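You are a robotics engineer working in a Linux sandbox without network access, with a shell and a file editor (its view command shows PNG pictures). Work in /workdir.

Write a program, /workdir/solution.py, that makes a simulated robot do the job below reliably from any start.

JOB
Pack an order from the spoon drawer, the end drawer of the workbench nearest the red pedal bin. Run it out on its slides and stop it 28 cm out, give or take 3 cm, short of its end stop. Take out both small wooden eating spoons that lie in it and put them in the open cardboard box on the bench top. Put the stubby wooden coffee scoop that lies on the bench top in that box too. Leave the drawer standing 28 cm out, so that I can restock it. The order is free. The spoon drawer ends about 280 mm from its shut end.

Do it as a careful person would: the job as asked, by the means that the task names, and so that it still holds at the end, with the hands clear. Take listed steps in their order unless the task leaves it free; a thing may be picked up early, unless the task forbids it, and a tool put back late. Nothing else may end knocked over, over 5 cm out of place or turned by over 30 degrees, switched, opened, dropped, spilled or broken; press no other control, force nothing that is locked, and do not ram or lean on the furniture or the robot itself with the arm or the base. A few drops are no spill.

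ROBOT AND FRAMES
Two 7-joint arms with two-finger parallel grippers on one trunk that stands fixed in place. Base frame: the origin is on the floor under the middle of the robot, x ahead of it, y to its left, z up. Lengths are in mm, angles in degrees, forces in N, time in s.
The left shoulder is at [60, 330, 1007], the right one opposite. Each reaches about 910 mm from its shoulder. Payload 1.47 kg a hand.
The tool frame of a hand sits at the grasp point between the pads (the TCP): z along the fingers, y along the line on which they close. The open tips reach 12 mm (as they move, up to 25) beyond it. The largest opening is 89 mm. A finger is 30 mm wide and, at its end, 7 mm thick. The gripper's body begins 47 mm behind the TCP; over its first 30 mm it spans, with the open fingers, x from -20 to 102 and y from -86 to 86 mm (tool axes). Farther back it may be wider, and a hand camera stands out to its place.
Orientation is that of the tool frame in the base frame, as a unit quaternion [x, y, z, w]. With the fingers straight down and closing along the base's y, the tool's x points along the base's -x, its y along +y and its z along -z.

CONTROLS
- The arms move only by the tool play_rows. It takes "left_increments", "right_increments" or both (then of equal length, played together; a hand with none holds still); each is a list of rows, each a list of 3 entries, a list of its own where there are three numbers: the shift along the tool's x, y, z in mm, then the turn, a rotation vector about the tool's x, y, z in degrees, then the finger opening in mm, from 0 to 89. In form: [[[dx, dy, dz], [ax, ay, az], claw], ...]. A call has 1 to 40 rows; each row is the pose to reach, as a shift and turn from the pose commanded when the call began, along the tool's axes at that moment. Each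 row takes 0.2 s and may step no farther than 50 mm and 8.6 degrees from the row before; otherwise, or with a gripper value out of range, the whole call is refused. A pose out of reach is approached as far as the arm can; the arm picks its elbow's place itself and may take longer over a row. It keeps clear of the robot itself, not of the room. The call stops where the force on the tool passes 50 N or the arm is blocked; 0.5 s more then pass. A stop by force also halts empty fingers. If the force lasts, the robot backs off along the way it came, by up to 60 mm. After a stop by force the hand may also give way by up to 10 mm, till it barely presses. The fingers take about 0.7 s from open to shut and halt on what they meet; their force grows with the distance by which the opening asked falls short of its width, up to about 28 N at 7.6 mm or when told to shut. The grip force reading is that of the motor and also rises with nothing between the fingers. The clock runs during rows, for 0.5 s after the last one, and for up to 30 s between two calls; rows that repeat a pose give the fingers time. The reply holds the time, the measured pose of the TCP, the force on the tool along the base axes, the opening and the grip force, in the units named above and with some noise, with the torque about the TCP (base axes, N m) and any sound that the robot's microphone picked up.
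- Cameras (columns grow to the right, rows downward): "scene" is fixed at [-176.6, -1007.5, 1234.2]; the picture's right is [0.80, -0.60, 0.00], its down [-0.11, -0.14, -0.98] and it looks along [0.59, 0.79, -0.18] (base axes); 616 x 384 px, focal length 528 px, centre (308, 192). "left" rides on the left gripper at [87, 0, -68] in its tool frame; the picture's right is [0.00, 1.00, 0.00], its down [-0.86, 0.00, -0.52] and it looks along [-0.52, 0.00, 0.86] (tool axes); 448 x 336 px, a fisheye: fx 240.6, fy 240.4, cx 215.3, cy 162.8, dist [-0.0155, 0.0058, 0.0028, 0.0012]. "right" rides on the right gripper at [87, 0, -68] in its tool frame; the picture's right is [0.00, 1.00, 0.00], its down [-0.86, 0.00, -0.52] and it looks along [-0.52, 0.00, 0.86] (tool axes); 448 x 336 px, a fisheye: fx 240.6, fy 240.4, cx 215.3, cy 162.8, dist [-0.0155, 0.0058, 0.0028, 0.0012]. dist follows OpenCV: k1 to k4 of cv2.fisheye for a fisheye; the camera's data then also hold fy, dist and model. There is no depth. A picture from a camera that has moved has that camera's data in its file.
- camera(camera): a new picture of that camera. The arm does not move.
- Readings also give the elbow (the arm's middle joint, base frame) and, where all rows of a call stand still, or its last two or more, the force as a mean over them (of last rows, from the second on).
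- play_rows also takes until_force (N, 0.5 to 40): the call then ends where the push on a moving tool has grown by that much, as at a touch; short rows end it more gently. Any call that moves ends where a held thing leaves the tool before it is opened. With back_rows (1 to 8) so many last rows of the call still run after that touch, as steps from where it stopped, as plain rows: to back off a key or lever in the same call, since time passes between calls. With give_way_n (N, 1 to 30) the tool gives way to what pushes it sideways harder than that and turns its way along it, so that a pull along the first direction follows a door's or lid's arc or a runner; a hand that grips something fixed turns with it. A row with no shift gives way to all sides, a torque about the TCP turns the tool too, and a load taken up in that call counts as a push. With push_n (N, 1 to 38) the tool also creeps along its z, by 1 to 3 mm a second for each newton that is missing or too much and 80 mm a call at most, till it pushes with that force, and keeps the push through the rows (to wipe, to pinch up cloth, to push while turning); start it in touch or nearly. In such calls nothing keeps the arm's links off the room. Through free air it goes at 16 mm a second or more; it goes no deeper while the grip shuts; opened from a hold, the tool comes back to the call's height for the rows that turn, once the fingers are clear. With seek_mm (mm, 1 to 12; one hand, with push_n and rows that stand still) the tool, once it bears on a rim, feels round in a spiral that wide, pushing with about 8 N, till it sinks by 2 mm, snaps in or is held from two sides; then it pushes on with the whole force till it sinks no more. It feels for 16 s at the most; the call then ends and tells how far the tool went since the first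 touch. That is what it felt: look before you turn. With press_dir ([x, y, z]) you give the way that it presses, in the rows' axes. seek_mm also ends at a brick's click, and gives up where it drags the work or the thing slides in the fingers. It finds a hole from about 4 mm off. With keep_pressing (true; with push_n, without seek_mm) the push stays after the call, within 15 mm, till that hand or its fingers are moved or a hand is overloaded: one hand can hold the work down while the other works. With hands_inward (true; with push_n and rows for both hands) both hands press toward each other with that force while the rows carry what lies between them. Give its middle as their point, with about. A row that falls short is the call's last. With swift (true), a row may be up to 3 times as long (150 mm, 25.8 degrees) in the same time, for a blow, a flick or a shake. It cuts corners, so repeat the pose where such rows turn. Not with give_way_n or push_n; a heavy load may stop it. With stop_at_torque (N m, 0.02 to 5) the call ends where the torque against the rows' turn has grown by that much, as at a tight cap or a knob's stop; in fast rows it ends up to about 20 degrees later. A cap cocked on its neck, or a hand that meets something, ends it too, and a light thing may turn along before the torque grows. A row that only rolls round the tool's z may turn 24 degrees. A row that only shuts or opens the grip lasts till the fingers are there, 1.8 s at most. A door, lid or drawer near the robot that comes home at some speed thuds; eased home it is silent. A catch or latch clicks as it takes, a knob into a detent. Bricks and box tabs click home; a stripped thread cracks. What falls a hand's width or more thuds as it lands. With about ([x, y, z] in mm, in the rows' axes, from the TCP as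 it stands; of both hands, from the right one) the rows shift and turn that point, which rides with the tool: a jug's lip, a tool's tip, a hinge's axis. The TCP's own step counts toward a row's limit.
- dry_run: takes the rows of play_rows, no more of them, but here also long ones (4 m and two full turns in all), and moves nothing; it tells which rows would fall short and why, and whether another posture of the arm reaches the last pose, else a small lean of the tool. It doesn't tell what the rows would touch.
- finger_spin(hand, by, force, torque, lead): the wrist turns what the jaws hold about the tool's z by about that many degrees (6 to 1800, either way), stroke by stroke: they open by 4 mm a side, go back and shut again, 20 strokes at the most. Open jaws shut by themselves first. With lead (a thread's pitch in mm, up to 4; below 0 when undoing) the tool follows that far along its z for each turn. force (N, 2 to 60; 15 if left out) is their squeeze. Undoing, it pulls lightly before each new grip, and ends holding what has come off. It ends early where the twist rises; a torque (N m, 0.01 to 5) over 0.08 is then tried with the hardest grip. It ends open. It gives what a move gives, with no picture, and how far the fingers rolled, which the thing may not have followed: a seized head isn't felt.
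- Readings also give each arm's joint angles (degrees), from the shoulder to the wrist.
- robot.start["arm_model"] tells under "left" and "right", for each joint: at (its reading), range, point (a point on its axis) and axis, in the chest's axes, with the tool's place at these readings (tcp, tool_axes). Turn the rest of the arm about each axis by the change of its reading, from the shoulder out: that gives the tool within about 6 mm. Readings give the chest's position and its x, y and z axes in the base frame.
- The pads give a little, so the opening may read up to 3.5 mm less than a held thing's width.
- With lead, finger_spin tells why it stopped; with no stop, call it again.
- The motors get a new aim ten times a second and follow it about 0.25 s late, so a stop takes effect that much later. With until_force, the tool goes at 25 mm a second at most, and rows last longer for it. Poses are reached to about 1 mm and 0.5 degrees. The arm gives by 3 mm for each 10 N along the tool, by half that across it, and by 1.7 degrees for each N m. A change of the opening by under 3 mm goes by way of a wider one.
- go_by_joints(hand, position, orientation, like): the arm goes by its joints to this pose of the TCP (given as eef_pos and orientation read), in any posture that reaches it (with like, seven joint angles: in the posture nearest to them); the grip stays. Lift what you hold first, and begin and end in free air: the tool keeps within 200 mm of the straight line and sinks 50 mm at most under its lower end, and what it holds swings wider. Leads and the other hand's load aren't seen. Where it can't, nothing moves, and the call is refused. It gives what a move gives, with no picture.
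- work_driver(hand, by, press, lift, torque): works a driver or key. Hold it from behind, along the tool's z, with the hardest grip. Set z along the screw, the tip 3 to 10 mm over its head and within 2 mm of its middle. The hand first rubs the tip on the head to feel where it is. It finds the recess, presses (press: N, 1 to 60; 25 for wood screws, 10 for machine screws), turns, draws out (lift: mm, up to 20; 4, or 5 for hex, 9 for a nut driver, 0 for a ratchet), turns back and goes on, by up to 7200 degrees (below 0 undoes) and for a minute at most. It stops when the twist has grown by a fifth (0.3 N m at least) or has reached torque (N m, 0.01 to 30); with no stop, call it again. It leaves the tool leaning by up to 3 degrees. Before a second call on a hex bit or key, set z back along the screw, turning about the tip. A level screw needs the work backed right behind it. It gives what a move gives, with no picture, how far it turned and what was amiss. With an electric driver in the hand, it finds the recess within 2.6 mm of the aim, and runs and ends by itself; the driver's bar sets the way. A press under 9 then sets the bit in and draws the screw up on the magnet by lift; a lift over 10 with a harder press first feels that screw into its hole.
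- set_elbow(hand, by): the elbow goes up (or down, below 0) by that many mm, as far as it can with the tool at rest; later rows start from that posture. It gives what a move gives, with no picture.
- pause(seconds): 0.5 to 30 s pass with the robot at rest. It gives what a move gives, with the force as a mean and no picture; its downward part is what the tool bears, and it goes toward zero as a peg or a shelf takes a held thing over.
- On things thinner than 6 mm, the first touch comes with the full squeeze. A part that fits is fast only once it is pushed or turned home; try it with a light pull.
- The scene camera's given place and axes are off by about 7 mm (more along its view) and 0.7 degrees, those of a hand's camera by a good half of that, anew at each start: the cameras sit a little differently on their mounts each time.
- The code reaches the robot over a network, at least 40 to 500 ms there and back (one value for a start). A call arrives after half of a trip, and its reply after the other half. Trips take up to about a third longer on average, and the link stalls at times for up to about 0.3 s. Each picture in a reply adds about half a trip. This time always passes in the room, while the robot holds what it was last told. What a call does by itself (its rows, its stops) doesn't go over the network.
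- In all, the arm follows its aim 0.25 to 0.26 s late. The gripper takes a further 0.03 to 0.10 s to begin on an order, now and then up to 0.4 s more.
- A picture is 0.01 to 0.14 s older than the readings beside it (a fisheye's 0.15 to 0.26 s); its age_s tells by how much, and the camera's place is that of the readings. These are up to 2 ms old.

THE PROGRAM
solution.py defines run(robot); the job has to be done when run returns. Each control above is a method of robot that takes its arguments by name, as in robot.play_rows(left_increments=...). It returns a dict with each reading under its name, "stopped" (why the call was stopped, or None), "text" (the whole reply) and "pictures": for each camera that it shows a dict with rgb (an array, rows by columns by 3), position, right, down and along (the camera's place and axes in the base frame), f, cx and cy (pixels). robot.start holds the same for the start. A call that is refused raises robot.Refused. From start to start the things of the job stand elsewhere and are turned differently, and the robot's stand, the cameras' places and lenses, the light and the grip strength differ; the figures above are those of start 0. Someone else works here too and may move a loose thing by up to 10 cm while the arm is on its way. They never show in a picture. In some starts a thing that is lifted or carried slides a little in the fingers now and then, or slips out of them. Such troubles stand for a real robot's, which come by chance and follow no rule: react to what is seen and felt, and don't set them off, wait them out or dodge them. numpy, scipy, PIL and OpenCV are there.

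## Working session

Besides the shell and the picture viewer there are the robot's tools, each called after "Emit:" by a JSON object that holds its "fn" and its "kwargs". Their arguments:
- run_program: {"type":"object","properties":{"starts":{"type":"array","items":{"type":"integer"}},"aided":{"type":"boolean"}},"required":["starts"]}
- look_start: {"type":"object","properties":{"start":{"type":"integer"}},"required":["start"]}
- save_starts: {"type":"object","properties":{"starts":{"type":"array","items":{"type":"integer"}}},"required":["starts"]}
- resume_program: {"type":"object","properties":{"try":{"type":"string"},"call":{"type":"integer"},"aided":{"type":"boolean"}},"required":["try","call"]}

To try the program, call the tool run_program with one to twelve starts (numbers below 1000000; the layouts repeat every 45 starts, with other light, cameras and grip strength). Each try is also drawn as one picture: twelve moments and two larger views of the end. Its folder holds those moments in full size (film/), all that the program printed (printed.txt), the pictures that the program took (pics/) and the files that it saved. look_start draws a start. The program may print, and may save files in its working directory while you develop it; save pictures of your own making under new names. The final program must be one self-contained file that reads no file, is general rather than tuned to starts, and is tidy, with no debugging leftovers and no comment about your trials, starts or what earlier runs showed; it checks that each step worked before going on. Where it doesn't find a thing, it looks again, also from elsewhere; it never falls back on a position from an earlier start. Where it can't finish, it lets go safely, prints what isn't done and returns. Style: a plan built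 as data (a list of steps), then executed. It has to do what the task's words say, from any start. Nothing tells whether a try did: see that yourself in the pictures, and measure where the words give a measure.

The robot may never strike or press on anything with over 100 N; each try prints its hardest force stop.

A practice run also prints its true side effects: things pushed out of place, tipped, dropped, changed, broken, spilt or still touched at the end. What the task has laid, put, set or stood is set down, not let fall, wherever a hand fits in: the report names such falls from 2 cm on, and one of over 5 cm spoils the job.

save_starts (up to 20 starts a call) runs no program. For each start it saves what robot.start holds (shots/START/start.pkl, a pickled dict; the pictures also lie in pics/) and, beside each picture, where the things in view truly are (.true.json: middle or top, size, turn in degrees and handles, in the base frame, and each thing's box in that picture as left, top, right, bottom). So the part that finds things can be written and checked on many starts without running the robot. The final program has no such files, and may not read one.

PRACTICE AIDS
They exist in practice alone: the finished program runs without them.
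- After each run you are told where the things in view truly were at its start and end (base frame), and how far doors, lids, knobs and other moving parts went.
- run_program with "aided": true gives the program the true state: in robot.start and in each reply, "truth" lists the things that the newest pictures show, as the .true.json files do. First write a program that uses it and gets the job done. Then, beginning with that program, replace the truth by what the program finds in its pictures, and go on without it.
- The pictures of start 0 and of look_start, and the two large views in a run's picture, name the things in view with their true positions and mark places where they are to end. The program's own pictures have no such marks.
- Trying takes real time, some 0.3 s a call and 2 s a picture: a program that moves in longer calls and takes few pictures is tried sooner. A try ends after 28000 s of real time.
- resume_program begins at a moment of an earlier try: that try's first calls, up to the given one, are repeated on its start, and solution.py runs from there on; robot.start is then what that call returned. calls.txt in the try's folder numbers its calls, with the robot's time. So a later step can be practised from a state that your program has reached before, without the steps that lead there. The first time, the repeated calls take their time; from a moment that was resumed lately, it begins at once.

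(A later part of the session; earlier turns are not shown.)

View /workdir/pics/t.png

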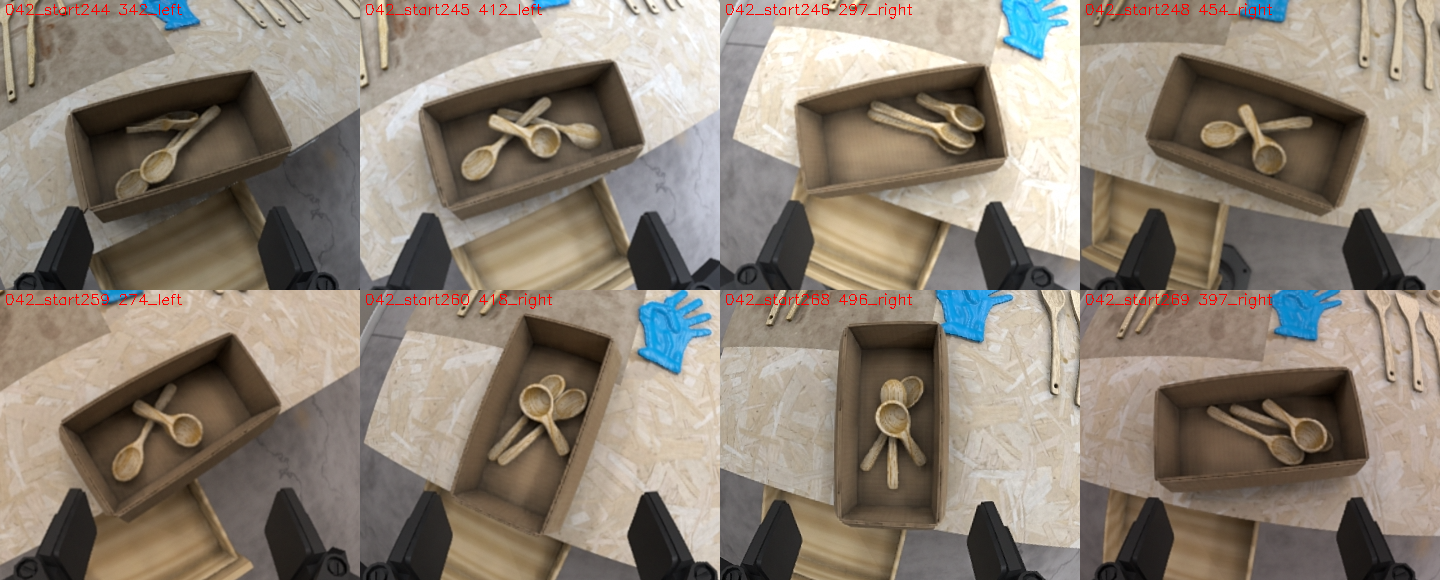

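```bash
cd /workdir; wc -l dev/p/*.py; cat dev/p/a_geometry.py; cat dev/p/c_plan.py
```

```text
  288 dev/p/a_geometry.py
  201 dev/p/b_vision.py
  404 dev/p/c_plan.py
  173 dev/p/d_hand.py
  549 dev/p/e_job.py
 1615 total
"""Pack an order: two spoons from the spoon drawer and the coffee scoop go into the box.

Things are found by matching their outlines in the hand cameras' pictures. Grasps and
the ways in and out are chosen by testing a wire model of the hand against the bench,
the drawer and the box. Poses are 4 x 4 matrices in the base frame; mm, degrees, N.
"""
from copy import copy
from dataclasses import dataclass, replace
from functools import cache
from itertools import accumulate, islice
from types import SimpleNamespace

import cv2
import numpy as np
from scipy.optimize import least_squares, minimize
from scipy.spatial.transform import Rotation

# ---------------------------------------------------------------------------- poses

X, Y, Z = np.eye(3)


def shift(x=0.0, y=0.0, z=0.0):
    offsets = np.stack(np.broadcast_arrays(x, y, z), -1)
    poses = np.tile(np.eye(4), offsets.shape[:-1] + (1, 1))
    poses[..., :3, 3] = offsets
    return poses


def spin(axis, degrees):
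    vectors = np.asarray(degrees, float)[..., None] * axis
    poses = shift(np.zeros(vectors.shape[:-1]))
    turns = Rotation.from_rotvec(vectors.reshape(-1, 3), degrees=True).as_matrix()
    poses[..., :3, :3] = turns.reshape(vectors.shape[:-1] + (3, 3))
    return poses


def frame_of(origin, axes):
    pose = shift(*origin)
    pose[:3, :3] = np.transpose(axes)
    return pose


def attitude(lean_x, lean_y, yaw):
    """Fingers down, camera toward `yaw`, then the tips tilted toward +x and +y."""
    lean = np.multiply.outer(lean_y, X) - np.multiply.outer(lean_x, Y)
    return spin(lean, 1.0) @ spin(Z, yaw) @ spin(X, 180)


def angles(pose):
    """The three numbers from which `attitude` makes this orientation."""
    tool = pose[:3, 2]
    lean = unit(tool[:2]) * np.degrees(np.arccos(np.clip(-tool[2], -1, 1)))
    level = attitude(*lean, 0)[:3, :3].T @ pose[:3, 0]
    return np.r_[lean, np.degrees(np.arctan2(-level[1], level[0]))]


def blend(start, end, shares, long_way=False):
    """Poses on the straight way between two poses, the fingers staying downward."""
    first = np.r_[start[:3, 3], angles(start)]
    change = np.r_[end[:3, 3], angles(end)] - first
    change[5] = (change[5] + 180) % 360 - 180
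    change[5] -= 360 * np.sign(change[5]) * long_way
    values = (first + np.multiply.outer(shares, change)).T
    return shift(*values[:3]) @ attitude(*values[3:])


def apply(poses, points):
    return points @ poses[..., :3, :3].swapaxes(-1, -2) + poses[..., None, :3, 3]


def lowest(poses, points):
    return (poses[..., 2, :3] @ points.T).min(-1) + poses[..., 2, 3]


def distance(a, b):
    return np.linalg.norm(a[..., :3, 3] - b[..., :3, 3], axis=-1)


def unit(vectors):
    return vectors / (np.linalg.norm(vectors, axis=-1, keepdims=True) + 1e-9)


def across(vectors, axis):
    return vectors - axis * (vectors * axis).sum(-1, keepdims=True)


def both_signs(*values):
    return sorted({*values, *(-v for v in values)})


def combinations(**choices):
    grids = np.meshgrid(*choices.values(), indexing="ij")
    return SimpleNamespace(**{name: grid.ravel() for name, grid in zip(choices, grids)})


def wire(corners, spacing=7.0):
    corners = np.asarray(corners, float)
    edges = [np.linspace(a, b, int(np.linalg.norm(b - a) / spacing) + 1, endpoint=False)
             for a, b in zip(corners, corners[1:])]
    return np.vstack(edges + [corners[-1:]])


# ------------------------------------------------------------------------ the robot

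SHOULDERS = {"left": np.array([60.0, 330, 1007]), "right": np.array([60.0, -330, 1007])}
ARM_LENGTH, WRIST_BACK, WRIST_ASIDE, WRIST_RADIUS = 649, 247, 76, 61
CAMERA = np.array([87.0, 0, -68])
OPEN = 89


def finger_parts(opening):
    """Corners of the blade and of the links of the +y finger, on their +x side."""
    pad = opening / 2
    swing = np.arcsin((pad - 9) / 55)
    tip = 55 * np.cos(swing) - 29.9
    knuckle = [7, 35 + 54 * np.sin(swing + 0.506), 54 * np.cos(swing + 0.506) - 89]
    blade = [[0, pad + 7, tip], [12, pad + 7, tip], [15, pad + 7, tip - 3], [15, pad + 7, tip - 43],
             [15, pad, tip - 43], [15, pad, tip - 3]]
    links = [[7, pad + 13, tip - 11], [8, pad + 14, tip - 38], [12, pad + 18, tip - 45],
             knuckle, [7, 45, -88]]
    return np.array(blade), np.array(links)


def hand_cloud(opening):
    """Points along the edges of the hand, its camera and its wrist, in the tool frame."""
    blade, links = finger_parts(opening)
    finger = np.vstack([wire(blade[:4]), wire(links)])
    body = [[[-22, 0, -47], [-22, 30, -47], [-37, 10, -150]], [[-14, 49, -50], [-20, 41, -150]],
            [[31, 0, -47], [31, 36, -47], [37, 10, -150]], [[22, 50, -50], [20, 41, -150]],
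            [[4, 52, -52], [0, 48, -135], [0, 53, -156], [0, 53, -174]],
            [[-33, 17, -82], [-58, 17, -82], [-58, 17, -118], [-38, 17, -118]],
            [[38, 8, -122], [72, 15, -76], [92, 15, -63], [106, 15, -85], [86, 15, -99], [38, 8, -130]]]
    body += [[[38 * np.cos(a), 38 * np.sin(a), z] for z in (-150, -270)] for a in np.radians(range(15, 180, 30))]
    half = np.vstack([finger, finger * [-1, 1, 1]] + [wire(line, 12) for line in body])
    return np.vstack([half, half * [1, -1, 1]])


@dataclass(frozen=True)
class Arm:
    """An arm and the way it holds its wrist.

    The wrist stands off the tool's axis toward the shoulder, so it swings down as the
    hand leans forward. Flipped, it stands on top, and the hand can lean farther.
    """
    side: str
    flipped: bool = False

    def posture(self, poses):
        shoulder, tool = SHOULDERS[self.side], poses[..., :3, 2]
        flange = poses[..., :3, 3] - WRIST_BACK * tool
        level = unit(across(shoulder - flange, Z)) * (-1 if self.flipped else 1)
        aside = level - (tool - Z) * (level * tool).sum(-1, keepdims=True) / (1 - tool[..., 2:])
        roll = np.arctan2(-(aside * poses[..., :3, 1]).sum(-1), -(aside * poses[..., :3, 0]).sum(-1))
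        wrist = flange + WRIST_ASIDE * aside
        return SimpleNamespace(wrist=wrist, roll=np.degrees(roll), spare=ARM_LENGTH - np.linalg.norm(wrist - shoulder, axis=-1))

    def allows(self, poses, bodies):
        """Whether the poses are in easy reach, with the wrist clear."""
        arm = self.posture(poses)
        room = clearance(shift(*np.moveaxis(arm.wrist, -1, 0)), [[0, 0, 0]], bodies)
        leaning = (poses[..., 0, 2] > 0.6) | (not self.flipped)
        return (arm.spare > 6) & (np.abs(arm.roll) < 142 + 10 * self.flipped) & (room > WRIST_RADIUS) & leaning


ARMS = [Arm(side) for side in SHOULDERS]
FLIPPED_ARMS = [Arm(side, True) for side in SHOULDERS]


class Linkage:
    """The joints of an arm, which follows a path by turning them as little as it can."""

    def __init__(self, model, chest):
        self.axes, self.points = unit(np.array(model["axis"])), np.array(model["point"])
        self.zero, self.ranges = np.array(model["at"]), np.array(model["range"])
        self.chest, self.tool = chest, frame_of(model["tcp"], model["tool_axes"])

    def shape(self, joints):
        """The tool's pose, a point on each joint's axis, and these axes."""
        turns = shift(*self.points.T) @ spin(self.axes, joints - self.zero) @ shift(*-self.points.T)
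        links = np.array(list(accumulate([self.chest, *turns], np.matmul)))
        points, ends = np.moveaxis(apply(links[:-1], np.stack([self.points, self.points + self.axes], 1)), 1, 0)
        return links[-1] @ self.tool, points, ends - points

    def follow(self, joints, poses):
        """The joint angles at each of a row of poses that lie close together."""
        for goal in poses:
            for _ in range(2):
                tool, points, axes = self.shape(joints)
                rates = np.c_[np.cross(axes, tool[:3, 3] - points), 300 * axes]
                miss = np.r_[(goal - tool)[:3, 3], 300 * Rotation.from_matrix(goal[:3, :3] @ tool[:3, :3].T).as_rotvec()]
                joints = joints + np.degrees(rates @ np.linalg.solve(rates.T @ rates + 100 * np.eye(6), miss))
            yield joints

    def reach(self, pose, like):
        """Joint angles for the pose, the first six near to `like`."""
        seed = max((np.r_[like, roll] for roll in range(-165, 166, 15)), key=lambda joints: self.shape(joints)[0][:3, 0] @ pose[:3, 0])
        return list(self.follow(seed, blend(self.shape(seed)[0], pose, np.linspace(0, 1, 20))))[-1]

    def passes(self, joints, poses, bodies):
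        """Whether wrist and forearm stay clear, and no joint meets its stop down in the drawer."""
        course = np.array(list(self.follow(joints, poses)))
        elbows, wrists = np.moveaxis([self.shape(joints)[1][3:5] for joints in course], 1, 0)
        forearms = np.linspace(wrists, elbows, 5)
        room = clearance(shift(*np.moveaxis(forearms, -1, 0)), [[0, 0, 0]], bodies).min()
        play = np.minimum(course - self.ranges[:, 0], self.ranges[:, 1] - course)[poses[:, 2, 3] < BENCH_TOP]
        if room < WRIST_RADIUS + 5 or (play < 5).any(): print("   forecast", round(room), np.round(course[poses[:, 2, 3].argmin()]))  # DEBUG
        return room > WRIST_RADIUS + 5 and (play > 5).all()


# ------------------------------------------------------------------------ the things

# The bench frame lies on the top's front edge, over the middle of the spoon drawer,
# x pointing into the bench. The drawer's frame is the same, moved out with the drawer.
# The box frame lies on the bench top under the middle of the opening, x lengthwise.
# A block is given by its lowest and its highest corner.
BENCH_TOP = 880.0
BENCH_CORNER = 312.0
BENCH_BLOCKS = [([0, -1500, -19], [900, BENCH_CORNER, 0]),
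                ([28, -1500, -62], [900, 270, -19]),
                ([28, 190, -880], [900, 270, -19]),
                ([28, -1500, -880], [900, -190, -19]),
                ([-12, -600, -160], [28, -300, -130])]
DRAWER_FLOOR = -182.0
DRAWER_BLOCKS = [([-10, -190, -200], [51, 190, -69]),
                 ([51, -183, -200], [62, 183, -110]),
                 ([51, 171, -200], [460, 190, -110]),
                 ([51, -190, -200], [460, -171, -110]),
                 ([440, -190, -200], [460, 190, -110])]
HANDLE = shift(-5, 0, -145)
BOX_FLOOR, BOX_RIM = 3.0, 90.0
BOX_PROFILE = np.array([[133.5, 63, BOX_RIM], [153.5, 83, 47], [134, 63.5, 0]])
BOX_BLOCKS = [([-156, 60, -20], [156, 86, BOX_RIM]), ([-156, -86, -20], [156, -60, BOX_RIM]),
              ([130, -86, -20], [156, 86, BOX_RIM]), ([-156, -86, -20], [-130, 86, BOX_RIM])]


class Utensil:
    """A handle and a bowl. Its frame lies on the support, x pointing to the bowl."""

    def __init__(self, name, handle, bowl, heights, stations, rolls, press, push_points):
        self.name, self.stations, self.rolls, self.press = name, stations, rolls, press
        self.push_points = push_points
        self.handle = np.array(handle, float)
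        centre, length, width = bowl
        arc = np.radians(np.linspace(148, 0, 30))
        side = np.vstack([self.handle, np.c_[centre + length * np.cos(arc), width * np.sin(arc)]])
        ring = np.vstack([side, side[-2::-1] * [1, -1]])
        run = np.r_[0, np.cumsum(np.linalg.norm(np.diff(ring, axis=0), axis=1))]
        marks = np.arange(0, run[-1], 3.0)
        x, y = (np.interp(marks, run, column) for column in ring.T)
        self.points = np.c_[x, y, np.interp(x, [x.min(), centre - length - 15, centre - length], heights)]
        self.normals = unit(np.cross(np.roll(self.points, -1, 0) - np.roll(self.points, 1, 0), Z))
        self.side = side
        self.bowl = centre
        self.ends = [(x.min() + 9, 9), (centre + length - width, width)]
        self.cloud = np.vstack([self.points[::3], [[centre, 0, 0], [x.min() + 5, 0, 0]]])
        self.blocks = [([x.min(), -self.handle[:, 1].max(), -20], [centre, self.handle[:, 1].max(), heights[1] + 4]),
                       ([centre - length, -width, -20], [centre + length, width, heights[2] + 3])]

    def half_width(self, station):
        return np.interp(station, *self.side.T)

    def top(self, station):
        return self.points[np.abs(self.points[:, 0] - station).argmin(), 2] + 4

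    def outline(self, eye):
        return self.points, self.normals


SPOON = Utensil("spoon", [(-86, 0), (-85.5, 5), (-81, 8), (-74, 8.5), (-40, 7.5), (13, 4.7), (22, 6)],
                bowl=(56.5, 29.5, 20.3), heights=(5, 5, 10), stations={-45: 0, -57: 0.3, -25: 0.5, -7: 1.5, 56.5: 3, -70: 7},
                rolls=(0, 6), press=6, push_points=(-66, -43, -18, 8, 56.5))
SCOOP = Utensil("scoop", [(-57, 0), (-56.9, 7), (-54, 9.5), (-46, 10), (-8, 6.5), (1, 8)],
                bowl=(31, 26, 24.5), heights=(7, 14, 17), stations={-38: 0, -46: 0.5, -31: 1, 31: 4},
                rolls=(0, 5, 10), press=3.5, push_points=(-42, -18, 31))


def clearance(poses, cloud, bodies):
    """Least gap between the cloud, carried by each pose, and the bodies (frame, blocks)."""
    gap = np.full(poses.shape[:-2], 100.0)
    cloud = np.asarray(cloud, np.float32).T
    for frame, blocks in bodies:
        local = (np.linalg.inv(frame) @ poses).astype(np.float32)
        points = local[..., :3, :3] @ cloud + local[..., :3, 3:]
        for low, high in np.float32(blocks)[..., None]:
            outside = np.abs(points - (low + high) / 2) - (high - low) / 2
            gap = np.minimum(gap, outside.max(-2).min(-1))
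    return gap
# ------------------------------------------------------------------------- planning

DRAWER_OUT, DRAWER_FARTHEST = 280.0, 302.0
CARRY_HEIGHT = BENCH_TOP + BOX_RIM + 100
HOVER = 1.5
MARGIN = 4.0
RELEASE = 10.0
REGRASP = 6.0
FLIP = 3.0
RIM_OPENING = 44
STANDOFF = 4.0
BITES = {4.5: 12, 2.0: 20}
CREST = 8.0
HEADINGS = np.arange(0, 360, 30)


def crowding(gap):
    """Cost of passing this close to something."""
    return np.where(gap < MARGIN, np.inf, np.maximum(12 - gap, 0) ** 2 / 12)


def ranked(costs):
    return [i for i in np.argsort(costs, kind="stable") if np.isfinite(costs[i])]


def onto(poses, cloud, height):
    """Lower or raise the poses till the cloud's lowest point is at this height."""
    return shift(z=height - lowest(poses, cloud)) @ poses


def grasps(arm, kind, item, bodies, plain=False):
    """Pinches across the handle, best first."""
    c = combinations(station=list(kind.stations), flip=(0, 180), pitch=both_signs(0, 15, 30, 40, 48, 54, 60, 66),
                     roll=[0] if plain else both_signs(*kind.rolls), play=[20] if plain else [20, 11])
    tilt = spin(Z, c.flip) @ spin(Y, c.pitch) @ spin(X, c.roll + 180)
    pinch = shift(x=11 * np.clip(-tilt[:, 2, 0] * 4, -1, 1), z=21)
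    poses = item @ shift(c.station) @ tilt @ np.linalg.inv(pinch)
    widths = 2 * kind.half_width(c.station[:, None] - [0, 15, 30]).max(1)
    openings = np.round(widths + c.play)
    gaps = np.full(len(poses), -100.0)
    for opening in np.unique(openings):
        cloud, chosen = hand_cloud(opening), openings == opening
< truncated lines 338-432 >
...me @ berths[chosen]
    lowest_parts = np.vstack([apply(grasp.held, kind.cloud[::2]), [[15, 0, 28], [-15, 0, 28], [95, 0, -60]]])
    entries = onto(poses, lowest_parts, frame[2, 3] + bay.rim + 25)
    lying = frame @ shift(*middle[chosen].T, bay.floor) @ spin(Z, yaws[chosen])
    overlap = np.clip(15 - clearance(poses, [22 * Z], contents), 0, 20)
    overlap += np.clip(8 - clearance(lying, kind.cloud[::3], contents), 0, 20)
    costs = np.where(grasp.arm.allows(entries, []), costs[chosen] + overlap * bay.spacing, np.inf)
    for best in ranked(costs):
        return SimpleNamespace(pose=poses[best], entry=entries[best], lying=lying[best], fall=falls[chosen[best]],
                               cost=costs[best])
    return SimpleNamespace(cost=np.inf)


@cache
def fingertip_tilts():
    """Attitudes of the shut hand with its tips just above the ground, and their leans."""
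    c = combinations(lean=(0, 12, 24, 36, 42, 47, 53, 59), toward=np.radians(range(0, 360, 20)), yaw=range(0, 360, 15))
    cloud = hand_cloud(0)
    tilts = attitude(c.lean * np.cos(c.toward), c.lean * np.sin(c.toward), c.yaw)
    tilts = onto(tilts, cloud[cloud[:, 2] > 0], HOVER)
    usable = (lowest(tilts, cloud[cloud[:, 2] < -30]) > 8) & ((c.lean > 0) | (c.toward == 0))
    return tilts[usable], c.lean[usable]


@cache
def touches(kind):
    """Where the shut fingertips can push on the side of a thing, in its frame.

    Each has a contact (x into the thing), the hand's poses with their costs, and the
    height from which they feel down. Where there is no room on the ground beside the
    thing, they stand in its bowl, or on its handle's flank just behind the crest.
    """
    (tilts, leans), cloud, found = fingertip_tilts(), hand_cloud(0), []
    tips = np.float32(apply(tilts, cloud[cloud[:, 2] > -5]))
    low = tips[..., 2] < HOVER + 1.2
    lead, foot, middle = np.where(low, tips[..., 0], -np.inf).max(1), *(np.average(tips[..., i], 1, low) for i in (0, 1))
    broad = np.where(tips[..., 2] < HOVER + 4, np.abs(tips[..., 0] - foot[:, None]), 0).max(1) > 9
    for station in kind.push_points:
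        for sign in (1, -1):
            half = kind.half_width(station)
            contact = shift(station, -sign * half) @ spin(Z, 90 * sign)
            outline = np.float32(apply(np.linalg.inv(contact), kind.points[::2]))
            meets = np.abs((tips[..., 1] - middle[:, None])[..., None] - outline[:, 1]) < 5
            meets &= tips[..., 2:] < outline[:, 2] + 8
            standoff = np.where(meets, tips[..., :1] - outline[:, 0], -np.inf).max((1, 2)) + STANDOFF
            stances = [(-standoff, 0, 0)]
            if station == kind.bowl:
                stances += [(half - foot, kind.top(station) - 7, np.where(broad, np.inf, 9))]
            else:
                stances += [(half - bite - lead, kind.top(station), cost) for bite, cost in BITES.items()]
            found += [SimpleNamespace(contact=contact, poses=contact @ shift(x, -middle, z) @ tilts, height=z,
                                      costs=(leans / 35) ** 2 + cost) for x, z, cost in stances]
    return found


def pushed(kind, item, contact, stroke, bodies):
    """Where the thing ends when its contact is carried along the stroke; None if it jams."""
    arm, turn = -contact[:3, 3], 0.0
    for _ in range(4):
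        lever = (item @ spin(Z, turn))[:3, :3] @ arm
        turn += np.degrees(np.cross(stroke / 4, lever)[2] / (lever @ lever + kind.bowl ** 2))
    turns = spin(Z, turn + np.array(sorted(range(-24, 25, 4), key=abs)))
    outcomes = shift(*stroke) @ item @ shift(*-arm) @ turns @ shift(*arm)
    free = clearance(outcomes, kind.cloud, bodies) > min(clearance(item, kind.cloud, bodies), 0) - 1
    return outcomes[free.argmax()] if free.any() else None


def nudges(kind, item, awkwardness, bodies):
    """Pushes with the shut fingertips that leave the thing easier to take."""
    cloud, options = hand_cloud(0), []
    for touch in touches(kind):
        direction = (item @ touch.contact)[:3, 0]
        outcomes = {length: pushed(kind, item, touch.contact, length * direction, bodies) for length in (20, 40, 65)}
        gains = {length: awkwardness(item) - awkwardness(outcome)
                 for length, outcome in outcomes.items() if outcome is not None}
        gains = {length: gain for length, gain in gains.items() if gain > 3}
        for arm in ARMS + FLIPPED_ARMS if gains else ():
            usable = arm.allows(item @ touch.poses, bodies) & np.isfinite(touch.costs)
            starts, costs = item @ touch.poses[usable], touch.costs[usable]
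            gaps = clearance(starts, cloud, bodies)
            for length, gain in gains.items():
                ends, clear = shift(*(length + STANDOFF) * direction) @ starts, gaps >= MARGIN
                swept = np.stack([ends[clear], shift(z=-touch.height / 2) @ ends[clear]])
                gaps[clear] = np.minimum(gaps[clear], clearance(swept, cloud, bodies).min(0))
                totals = np.where(arm.allows(ends, bodies), costs + crowding(gaps) + FLIP * arm.flipped - gain / 3, np.inf)
                options += [SimpleNamespace(arm=arm, pose=starts[i], end=ends[i], outcome=outcomes[length],
                                            height=touch.height, cost=totals[i]) for i in ranked(totals)[:3]]
    return options


def on_bench(item):
    return item[2, 3] > BENCH_TOP - 1


def cheapest(options):
    return sorted(options, key=lambda option: option.cost)


class Site:
    """What is known of the workplace, and the choice of the next move in it."""

    def __init__(self):
        self.bench = self.box = None
        self.out = 0.0
        self.packed = []
        self.in_drawer = []
        self.failed = []
        self.regrasps = 0
        self.known_berths = {}

    def furniture(self):
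        if self.bench is None:
            return []
        bodies = [(self.bench, BENCH_BLOCKS), (self.bench @ shift(-self.out), DRAWER_BLOCKS)]
        return bodies + [(self.box, BOX_BLOCKS)] * (self.box is not None)

    def count(self, kind):
        return sum(packed is kind for packed, _ in self.packed)

    def recount(self, kind, items):
        """Take these things, seen in the box, as its contents of that kind."""
        self.packed = [entry for entry in self.packed if entry[0] is not kind]
        self.packed += [(kind, np.linalg.inv(self.box) @ item) for item in items]

    def covers_other(self, kind, item):
        """Whether this is only the bowl of a packed thing of the other kind."""
        return any(distance(item @ shift(kind.bowl), self.box @ pose @ shift(other.bowl)) < 14
                   for other, pose in self.packed if other is not kind)

    def hides(self, view, item):
        """Whether the line of sight to this place on the bench leads through the box."""
        sight = [view.on_plane(view.project(item[:3, 3]), BENCH_TOP + height) for height in (0, 45, BOX_RIM)]
        return (np.abs(apply(np.linalg.inv(self.box), np.array(sight))[:, :2]) < BOX_PROFILE[0, :2]).all(1).any()

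    def neighbours(self, item):
        return [(pose, kind.blocks) for kind, pose in self.in_drawer if pose is not item]

    def obstacles(self, item):
        return self.furniture()[2:] if on_bench(item) else self.furniture() + self.neighbours(item)

    def frame(self, bay):
        return self.box if bay is BOX_BAY else self.bench @ TRAY

    def porch(self, entry):
        """The pose over the open drawer from which a straight, level move leads to the entry."""
        aside = np.clip((np.linalg.inv(self.bench) @ entry)[1, 3], -60, 60)
        return shift(*((self.frame(TRAY_BAY) @ shift(10, aside)) - entry)[:2, 3]) @ entry

    def reluctance(self, pose):
        """Extra cost of a pose near to one that has gone wrong before."""
        return 10 * sum(np.abs(pose - failed)[:3].dot([60, 60, 60, 1]).max() < 25 for failed in self.failed)

    def berth(self, kind, item, grasp, bay, onward=None):
        frame, opening = self.frame(bay), 10 * np.ceil((grasp.width + RELEASE) / 10)
        key = (grasp.arm, opening, frame.tobytes())
        if key not in self.known_berths:
            self.known_berths[key] = bay.berths(grasp.arm, frame, opening)
        packed = [(self.box @ pose, other.blocks) for other, pose in self.packed]
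        contents = packed if bay is BOX_BAY else self.neighbours(item)
        return set_down(kind, grasp, bay, frame, self.known_berths[key], contents, onward)

    def transfers(self, kind, item, bay, onward=None):
        """The few best grasps with which the thing can be taken to the bay."""
        options, limit, bodies = [], 100, self.obstacles(item)
        for grasp in cheapest(grasp for arm in ARMS + FLIPPED_ARMS * (bay is TRAY_BAY) for grasp in grasps(arm, kind, item, bodies)):
            if grasp.cost + (0 if onward is None else min(onward)) > limit:
                break
            berth = self.berth(kind, item, grasp, bay, onward)
            cost = grasp.cost + berth.cost + self.reluctance(grasp.pose)
            if cost < limit:
                way, detour = way_out(grasp.arm, grasp.pose, grasp.opening, apply(grasp.held, kind.cloud),
                                      -self.bench[:3, 0], bodies)
                move = SimpleNamespace(action="carry", kind=kind, item=item, arm=grasp.arm, pose=grasp.pose, way=way,
                                       grasp=grasp, bay=bay, onward=onward, berth=berth, cost=cost + detour)
                options = cheapest(options + [move] * int(np.isfinite(detour)))[:4]
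                limit = min(limit, options[-1].cost) if len(options) == 4 else limit
        return options

    def onward_costs(self, kind):
        """What the way to the box costs from the middle of the drawer, for each heading."""
        to_box, costs = {}, np.full(len(HEADINGS), 100.0)
        for index, item in enumerate(self.frame(TRAY_BAY) @ spin(Z, HEADINGS)):
            for arm in ARMS:
                for grasp in grasps(arm, kind, item, self.furniture(), plain=True):
                    key = (arm, *grasp.held.round(1).ravel())
                    if key not in to_box:
                        to_box[key] = self.berth(kind, item, grasp, BOX_BAY).cost
                    costs[index] = min(costs[index], grasp.cost + to_box[key])
        return costs

    def carries(self, kind, items):
        """Ways to the box: straight, or by the middle of the drawer for a better grasp."""
        options = cheapest(option for item in items for option in self.transfers(kind, item, BOX_BAY))
        if not options or options[0].cost > 2 * REGRASP:
            onward = self.onward_costs(kind) + REGRASP * (1 + 2 * self.regrasps)
            options += [option for item in items for option in self.transfers(kind, item, TRAY_BAY, onward)]
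        return cheapest(options)

    def handy_place(self, kind, loose):
        """The nearest place toward the bench's edge at which such a thing goes gently into the box."""
        places, probe = [], copy(self)
        for pull in (0, 35, 55, 75, 100):
            probe.box = shift(*-pull * self.bench[:3, 0]) @ self.box if pull else self.box
            corners = apply(probe.box, BOX_PROFILE[2] * [[1, 1, 0], [1, -1, 0], [-1, 1, 0], [-1, -1, 0]])
            near_edge = apply(np.linalg.inv(self.bench), corners)[:, 0].min() < -25
            if pull and (near_edge or any(clearance(item, other.cloud, [(probe.box, BOX_BLOCKS)]) < -10 for other, item in loose)):
                break
            cost = probe.onward_costs(kind).min()
            places.append(SimpleNamespace(box=probe.box, cost=cost + (pull > 0) * 8 + pull / 20))
            if cost < 12:
                break
        return cheapest(places)[0].box

    def rim_grips(self, goal):
        """Pinches on the box's rim with which it can be slid to the goal, best first."""
        c = combinations(wall=(0, 90, 180, 270), along=(-15, 0, 15), flip=(90, 270), pitch=both_signs(0, 15, 30, 42))
        outward = np.where(c.wall % 180, *BOX_PROFILE[0, 1::-1]) + 3
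        poses = spin(Z, c.wall) @ shift(outward, c.along) @ spin(Z, c.flip) @ spin(Y, c.pitch) @ spin(X, 180)
        poses = onto(poses @ shift(z=-15), hand_cloud(RIM_OPENING), BOX_RIM - 24)
        options = []
        for arm in ARMS:
            stops = np.stack([box @ shift(z=height) @ poses for box in (self.box, goal) for height in (0, 50)])
            costs = (c.pitch / 30) ** 2 + np.abs(c.along) / 15 + 40 / np.maximum(arm.posture(stops).spare.min(0), 1)
            costs[~arm.allows(stops, self.furniture()).all(0)] = np.inf
            options += [SimpleNamespace(arm=arm, pose=self.box @ poses[i], end=goal @ poses[i], cost=costs[i])
                        for i in ranked(costs)]
        return cheapest(options)

    def awkwardness(self, kind, item):
        """How far the handle lies from open ground within easy reach."""
        stations = item @ shift(np.array([station for station in kind.stations if station < 0]))
        x, y, _ = apply(np.linalg.inv(self.bench), stations[:, :3, 3]).T
        if on_bench(item):
            reach = np.min([distance(stations, shift(*shoulder)) for shoulder in SHOULDERS.values()], 0)
            excesses = [reach - 660, 2 * (80 - clearance(stations, [[0, 0, 0]], self.obstacles(item))),
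                        3 * (80 - x), 3 * (y - BENCH_CORNER + 80)]
        else:
            excesses = [x + 50, 2 * (np.abs(y) - 90), 2 * (150 - self.out - x)]
        excess = np.maximum(excesses, 0).sum(0)
        return (excess.min() + excess.mean()) / 2

    def nudges(self, kind, item):
        """Pushes that bring a thing out to where the hand can take it."""
        bodies = self.obstacles(item)
        options = nudges(kind, item, lambda pose: self.awkwardness(kind, pose), bodies)
        for option in options:
            option.cost += self.reluctance(option.pose)
        tried = set()
        for option in cheapest(options):
            style = (option.arm.side, *np.round(angles(option.pose) / 8))
            if style in tried:
                continue
            (way, cost_in), (exit_way, cost_out) = (way_out(option.arm, pose, 0, [], -self.bench[:3, 0], bodies, option.height > CREST)
                                                    for pose in (option.pose, option.end))
            if np.isfinite(cost_in + cost_out):
                tried.add(style)
                yield SimpleNamespace(action="nudge", kind=kind, item=item, way=way, exit_way=exit_way, **vars(option))

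    def lies_deep(self, items, move):
        """Whether the rest of the drawer's allowed travel would help to get at the things."""
        if self.out > DRAWER_FARTHEST - 8 or on_bench(items[0]):
            return False
        return move is None or (move.action == "nudge" and (np.linalg.inv(self.bench) @ move.item)[0, 3] > 50)

    def moves(self, kind, items):
        yield from self.carries(kind, items)
        for item in items:
            yield from islice(self.nudges(kind, item), 8)
```

```bash
cd /workdir; sed -n 38,150p dev/p/c_plan.py
```

```text
    widths = 2 * kind.half_width(c.station[:, None] - [0, 15, 30]).max(1)
    openings = np.round(widths + c.play)
    gaps = np.full(len(poses), -100.0)
    for opening in np.unique(openings):
        cloud, chosen = hand_cloud(opening), openings == opening
        poses[chosen] = onto(poses[chosen], cloud[cloud[:, 2] > 0], item[2, 3] + HOVER)
        chosen &= arm.allows(poses, bodies) & (lowest(poses, cloud[cloud[:, 2] < -30]) > item[2, 3] + 10)
        gaps[chosen] = clearance(poses[chosen], cloud, bodies)
    costs = (crowding(gaps) + (c.pitch / 35) ** 2 + 5 * np.abs(c.roll) / max(kind.rolls) + (20 - c.play) / 4
             + [kind.stations[s] for s in c.station] + FLIP * arm.flipped)
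    return [SimpleNamespace(arm=arm, pose=poses[i], opening=openings[i], station=c.station[i], cost=costs[i],
                            width=widths[i], held=np.linalg.inv(poses[i]) @ item)
            for i in ranked(costs)]


def way_out(arm, start, opening, load, outward, bodies, skim=False):
    """Three poses that lead from a place of work up to free air, and their cost.

    Fingers that stand higher than the thing may skim outward over it first.
    """
    first_steps = np.array([-22 * start[:3, 2], 14 * Z] + [40 * outward + 6 * Z] * int(skim))
    c = combinations(first=range(len(first_steps)), back=np.arange(0, 220, 30), aside=both_signs(0, 50), rise=(60, 95, 140))
    near = shift(*first_steps[c.first].T) @ start
    middle = shift(*(np.outer(outward, c.back) + np.outer(np.cross(Z, outward), c.aside) + np.outer(Z, c.rise))) @ start
    top = shift(z=CARRY_HEIGHT - middle[:, 2, 3]) @ middle
    costs = (c.back + np.abs(c.aside) + np.abs(c.rise - 95)) / 150 + c.first // 2
    costs[~arm.allows(np.stack([near, middle, top]), bodies).all(0)] = np.inf
    cloud = hand_cloud(opening)
    load_gap = np.minimum(clearance(start, load, bodies), MARGIN) if len(load) else 0
    for a, b, count in ((start, near, 2), (near, middle, 18), (middle, top, 12)):
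        for share in np.arange(1, count + 1) / count:
            alive = np.isfinite(costs)
            poses = (a + share * (b - a))[alive]
            gaps = clearance(poses, cloud, bodies)
            if len(load):
                gaps = np.minimum(gaps, clearance(poses, load, bodies) + MARGIN + 0.5 - load_gap * (b is not top))
            costs[alive] += crowding(gaps) / max(count, 8)
    best = np.argmin(costs)
    return [near[best], middle[best], top[best]], costs[best]


class Bay:
    """A walled place to lay things in, and the poses in which the hand comes lowest there."""

    def __init__(self, floor, rim, inside, walls, spacing, **choices):
        self.floor, self.rim, self.inside, self.walls, self.spacing = floor, rim, inside, np.float32(walls), spacing
        c = combinations(yaw=range(0, 360, 15), pitch=both_signs(0, 12, 24, 36, 48), **choices)
        self.choices = shift(c.x, c.y) @ spin(Z, c.yaw) @ spin(X, c.roll + 180) @ spin(Y, c.pitch)

    @cache
    def lowest_poses(self, opening):
        cloud, poses = np.float32(hand_cloud(opening)), []
        for part in np.array_split(self.choices, len(self.choices) // 500 + 1):
            x, y, z = np.moveaxis(np.float32(part[:, :3, :3]) @ cloud.T + np.float32(part[:, :3, 3:]), 1, 0)
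            ground = np.full_like(z, self.floor + 3)
            for low, high in self.walls + np.float32([[-7], [7]]):
                over = (low[0] < x) & (x < high[0]) & (low[1] < y) & (y < high[1])
                ground = np.where(over, np.maximum(ground, high[2] - 4), ground)
            poses.append(shift(z=(ground - z).max(1)) @ part)
        poses = np.concatenate(poses)
        return poses[poses[:, 2, 3] < self.floor + 85]

    def berths(self, arm, frame, opening):
        """Those of the lowest poses that the arm can take with the bay at this frame."""
        poses = self.lowest_poses(opening)
        return poses[arm.allows(frame @ poses, [(frame, self.walls)])]


BOX_BAY = Bay(BOX_FLOOR, BOX_RIM, inside=(123, 53), walls=BOX_BLOCKS, spacing=0.15,
              x=both_signs(0, 25, 50, 75), y=both_signs(0, 8, 16, 26), roll=both_signs(0, 8, 16, 24, 32))
TRAY = shift(-110, 0, DRAWER_FLOOR)
TRAY_BAY = Bay(0, BOX_RIM - DRAWER_FLOOR, inside=(95, 150), spacing=1.0,
               walls=np.vstack([DRAWER_BLOCKS - DRAWER_OUT * X, BENCH_BLOCKS[:3]]) - TRAY[:3, 3],
               x=both_signs(0, 25, 50), y=both_signs(0, 40, 80), roll=[0])


def set_down(kind, grasp, bay, frame, berths, contents, onward):
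    """The berth at which the held thing is let go most gently.

    An end that meets the floor first pivots in the pinch. `onward` is a further cost
    for each of the HEADINGS in which the thing may come to lie.
    """
    in_hand = np.c_[grasp.held[:, :2], grasp.held @ [grasp.station, 0, 0, 1]]
    axis, sideways, pinch = (berths.reshape(-1, 4) @ in_hand).reshape(-1, 4, 3).transpose(2, 0, 1)
    height, rise = np.maximum(pinch[:, 2] - bay.floor, 0), axis[:, 2]
    levers = np.maximum([grasp.station - kind.side[0, 0], kind.bowl - grasp.station], 15)
    settled = np.clip(rise, -height / levers[1], height / levers[0])
    strain = np.abs(rise - settled) * 100 / np.where(rise > 0, *levers)
    falls = height - grasp.station * settled
    heading = unit(axis[:, :2])
    middle = pinch[:, :2] - grasp.station * heading
    fits = (np.abs(rise) < 0.72) & (strain < 1.1) & (falls < 42)
    for along, radius in kind.ends:
        fits &= (np.abs(middle + along * heading) + radius < bay.inside).all(1)
    yaws = np.degrees(np.arctan2(heading[:, 1], heading[:, 0]))
    costs = (falls / 8) ** 2 + 2 * np.maximum(falls - 17, 0) + 3 * strain ** 2 + 5 * sideways[:, 2] ** 2
    if onward is not None:
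        costs += np.interp(yaws, HEADINGS, onward, period=360) + np.linalg.norm(middle, axis=1) / 30
    chosen = np.flatnonzero(fits)[np.argsort(costs[fits])[:400]]
    poses = frame @ berths[chosen]
    lowest_parts = np.vstack([apply(grasp.held, kind.cloud[::2]), [[15, 0, 28], [-15, 0, 28], [95, 0, -60]]])
    entries = onto(poses, lowest_parts, frame[2, 3] + bay.rim + 25)
    lying = frame @ shift(*middle[chosen].T, bay.floor) @ spin(Z, yaws[chosen])
    overlap = np.clip(15 - clearance(poses, [22 * Z], contents), 0, 20)
    overlap += np.clip(8 - clearance(lying, kind.cloud[::3], contents), 0, 20)
    costs = np.where(grasp.arm.allows(entries, []), costs[chosen] + overlap * bay.spacing, np.inf)
    for best in ranked(costs):
        return SimpleNamespace(pose=poses[best], entry=entries[best], lying=lying[best], fall=falls[chosen[best]],
                               cost=costs[best])
    return SimpleNamespace(cost=np.inf)


@cache
```

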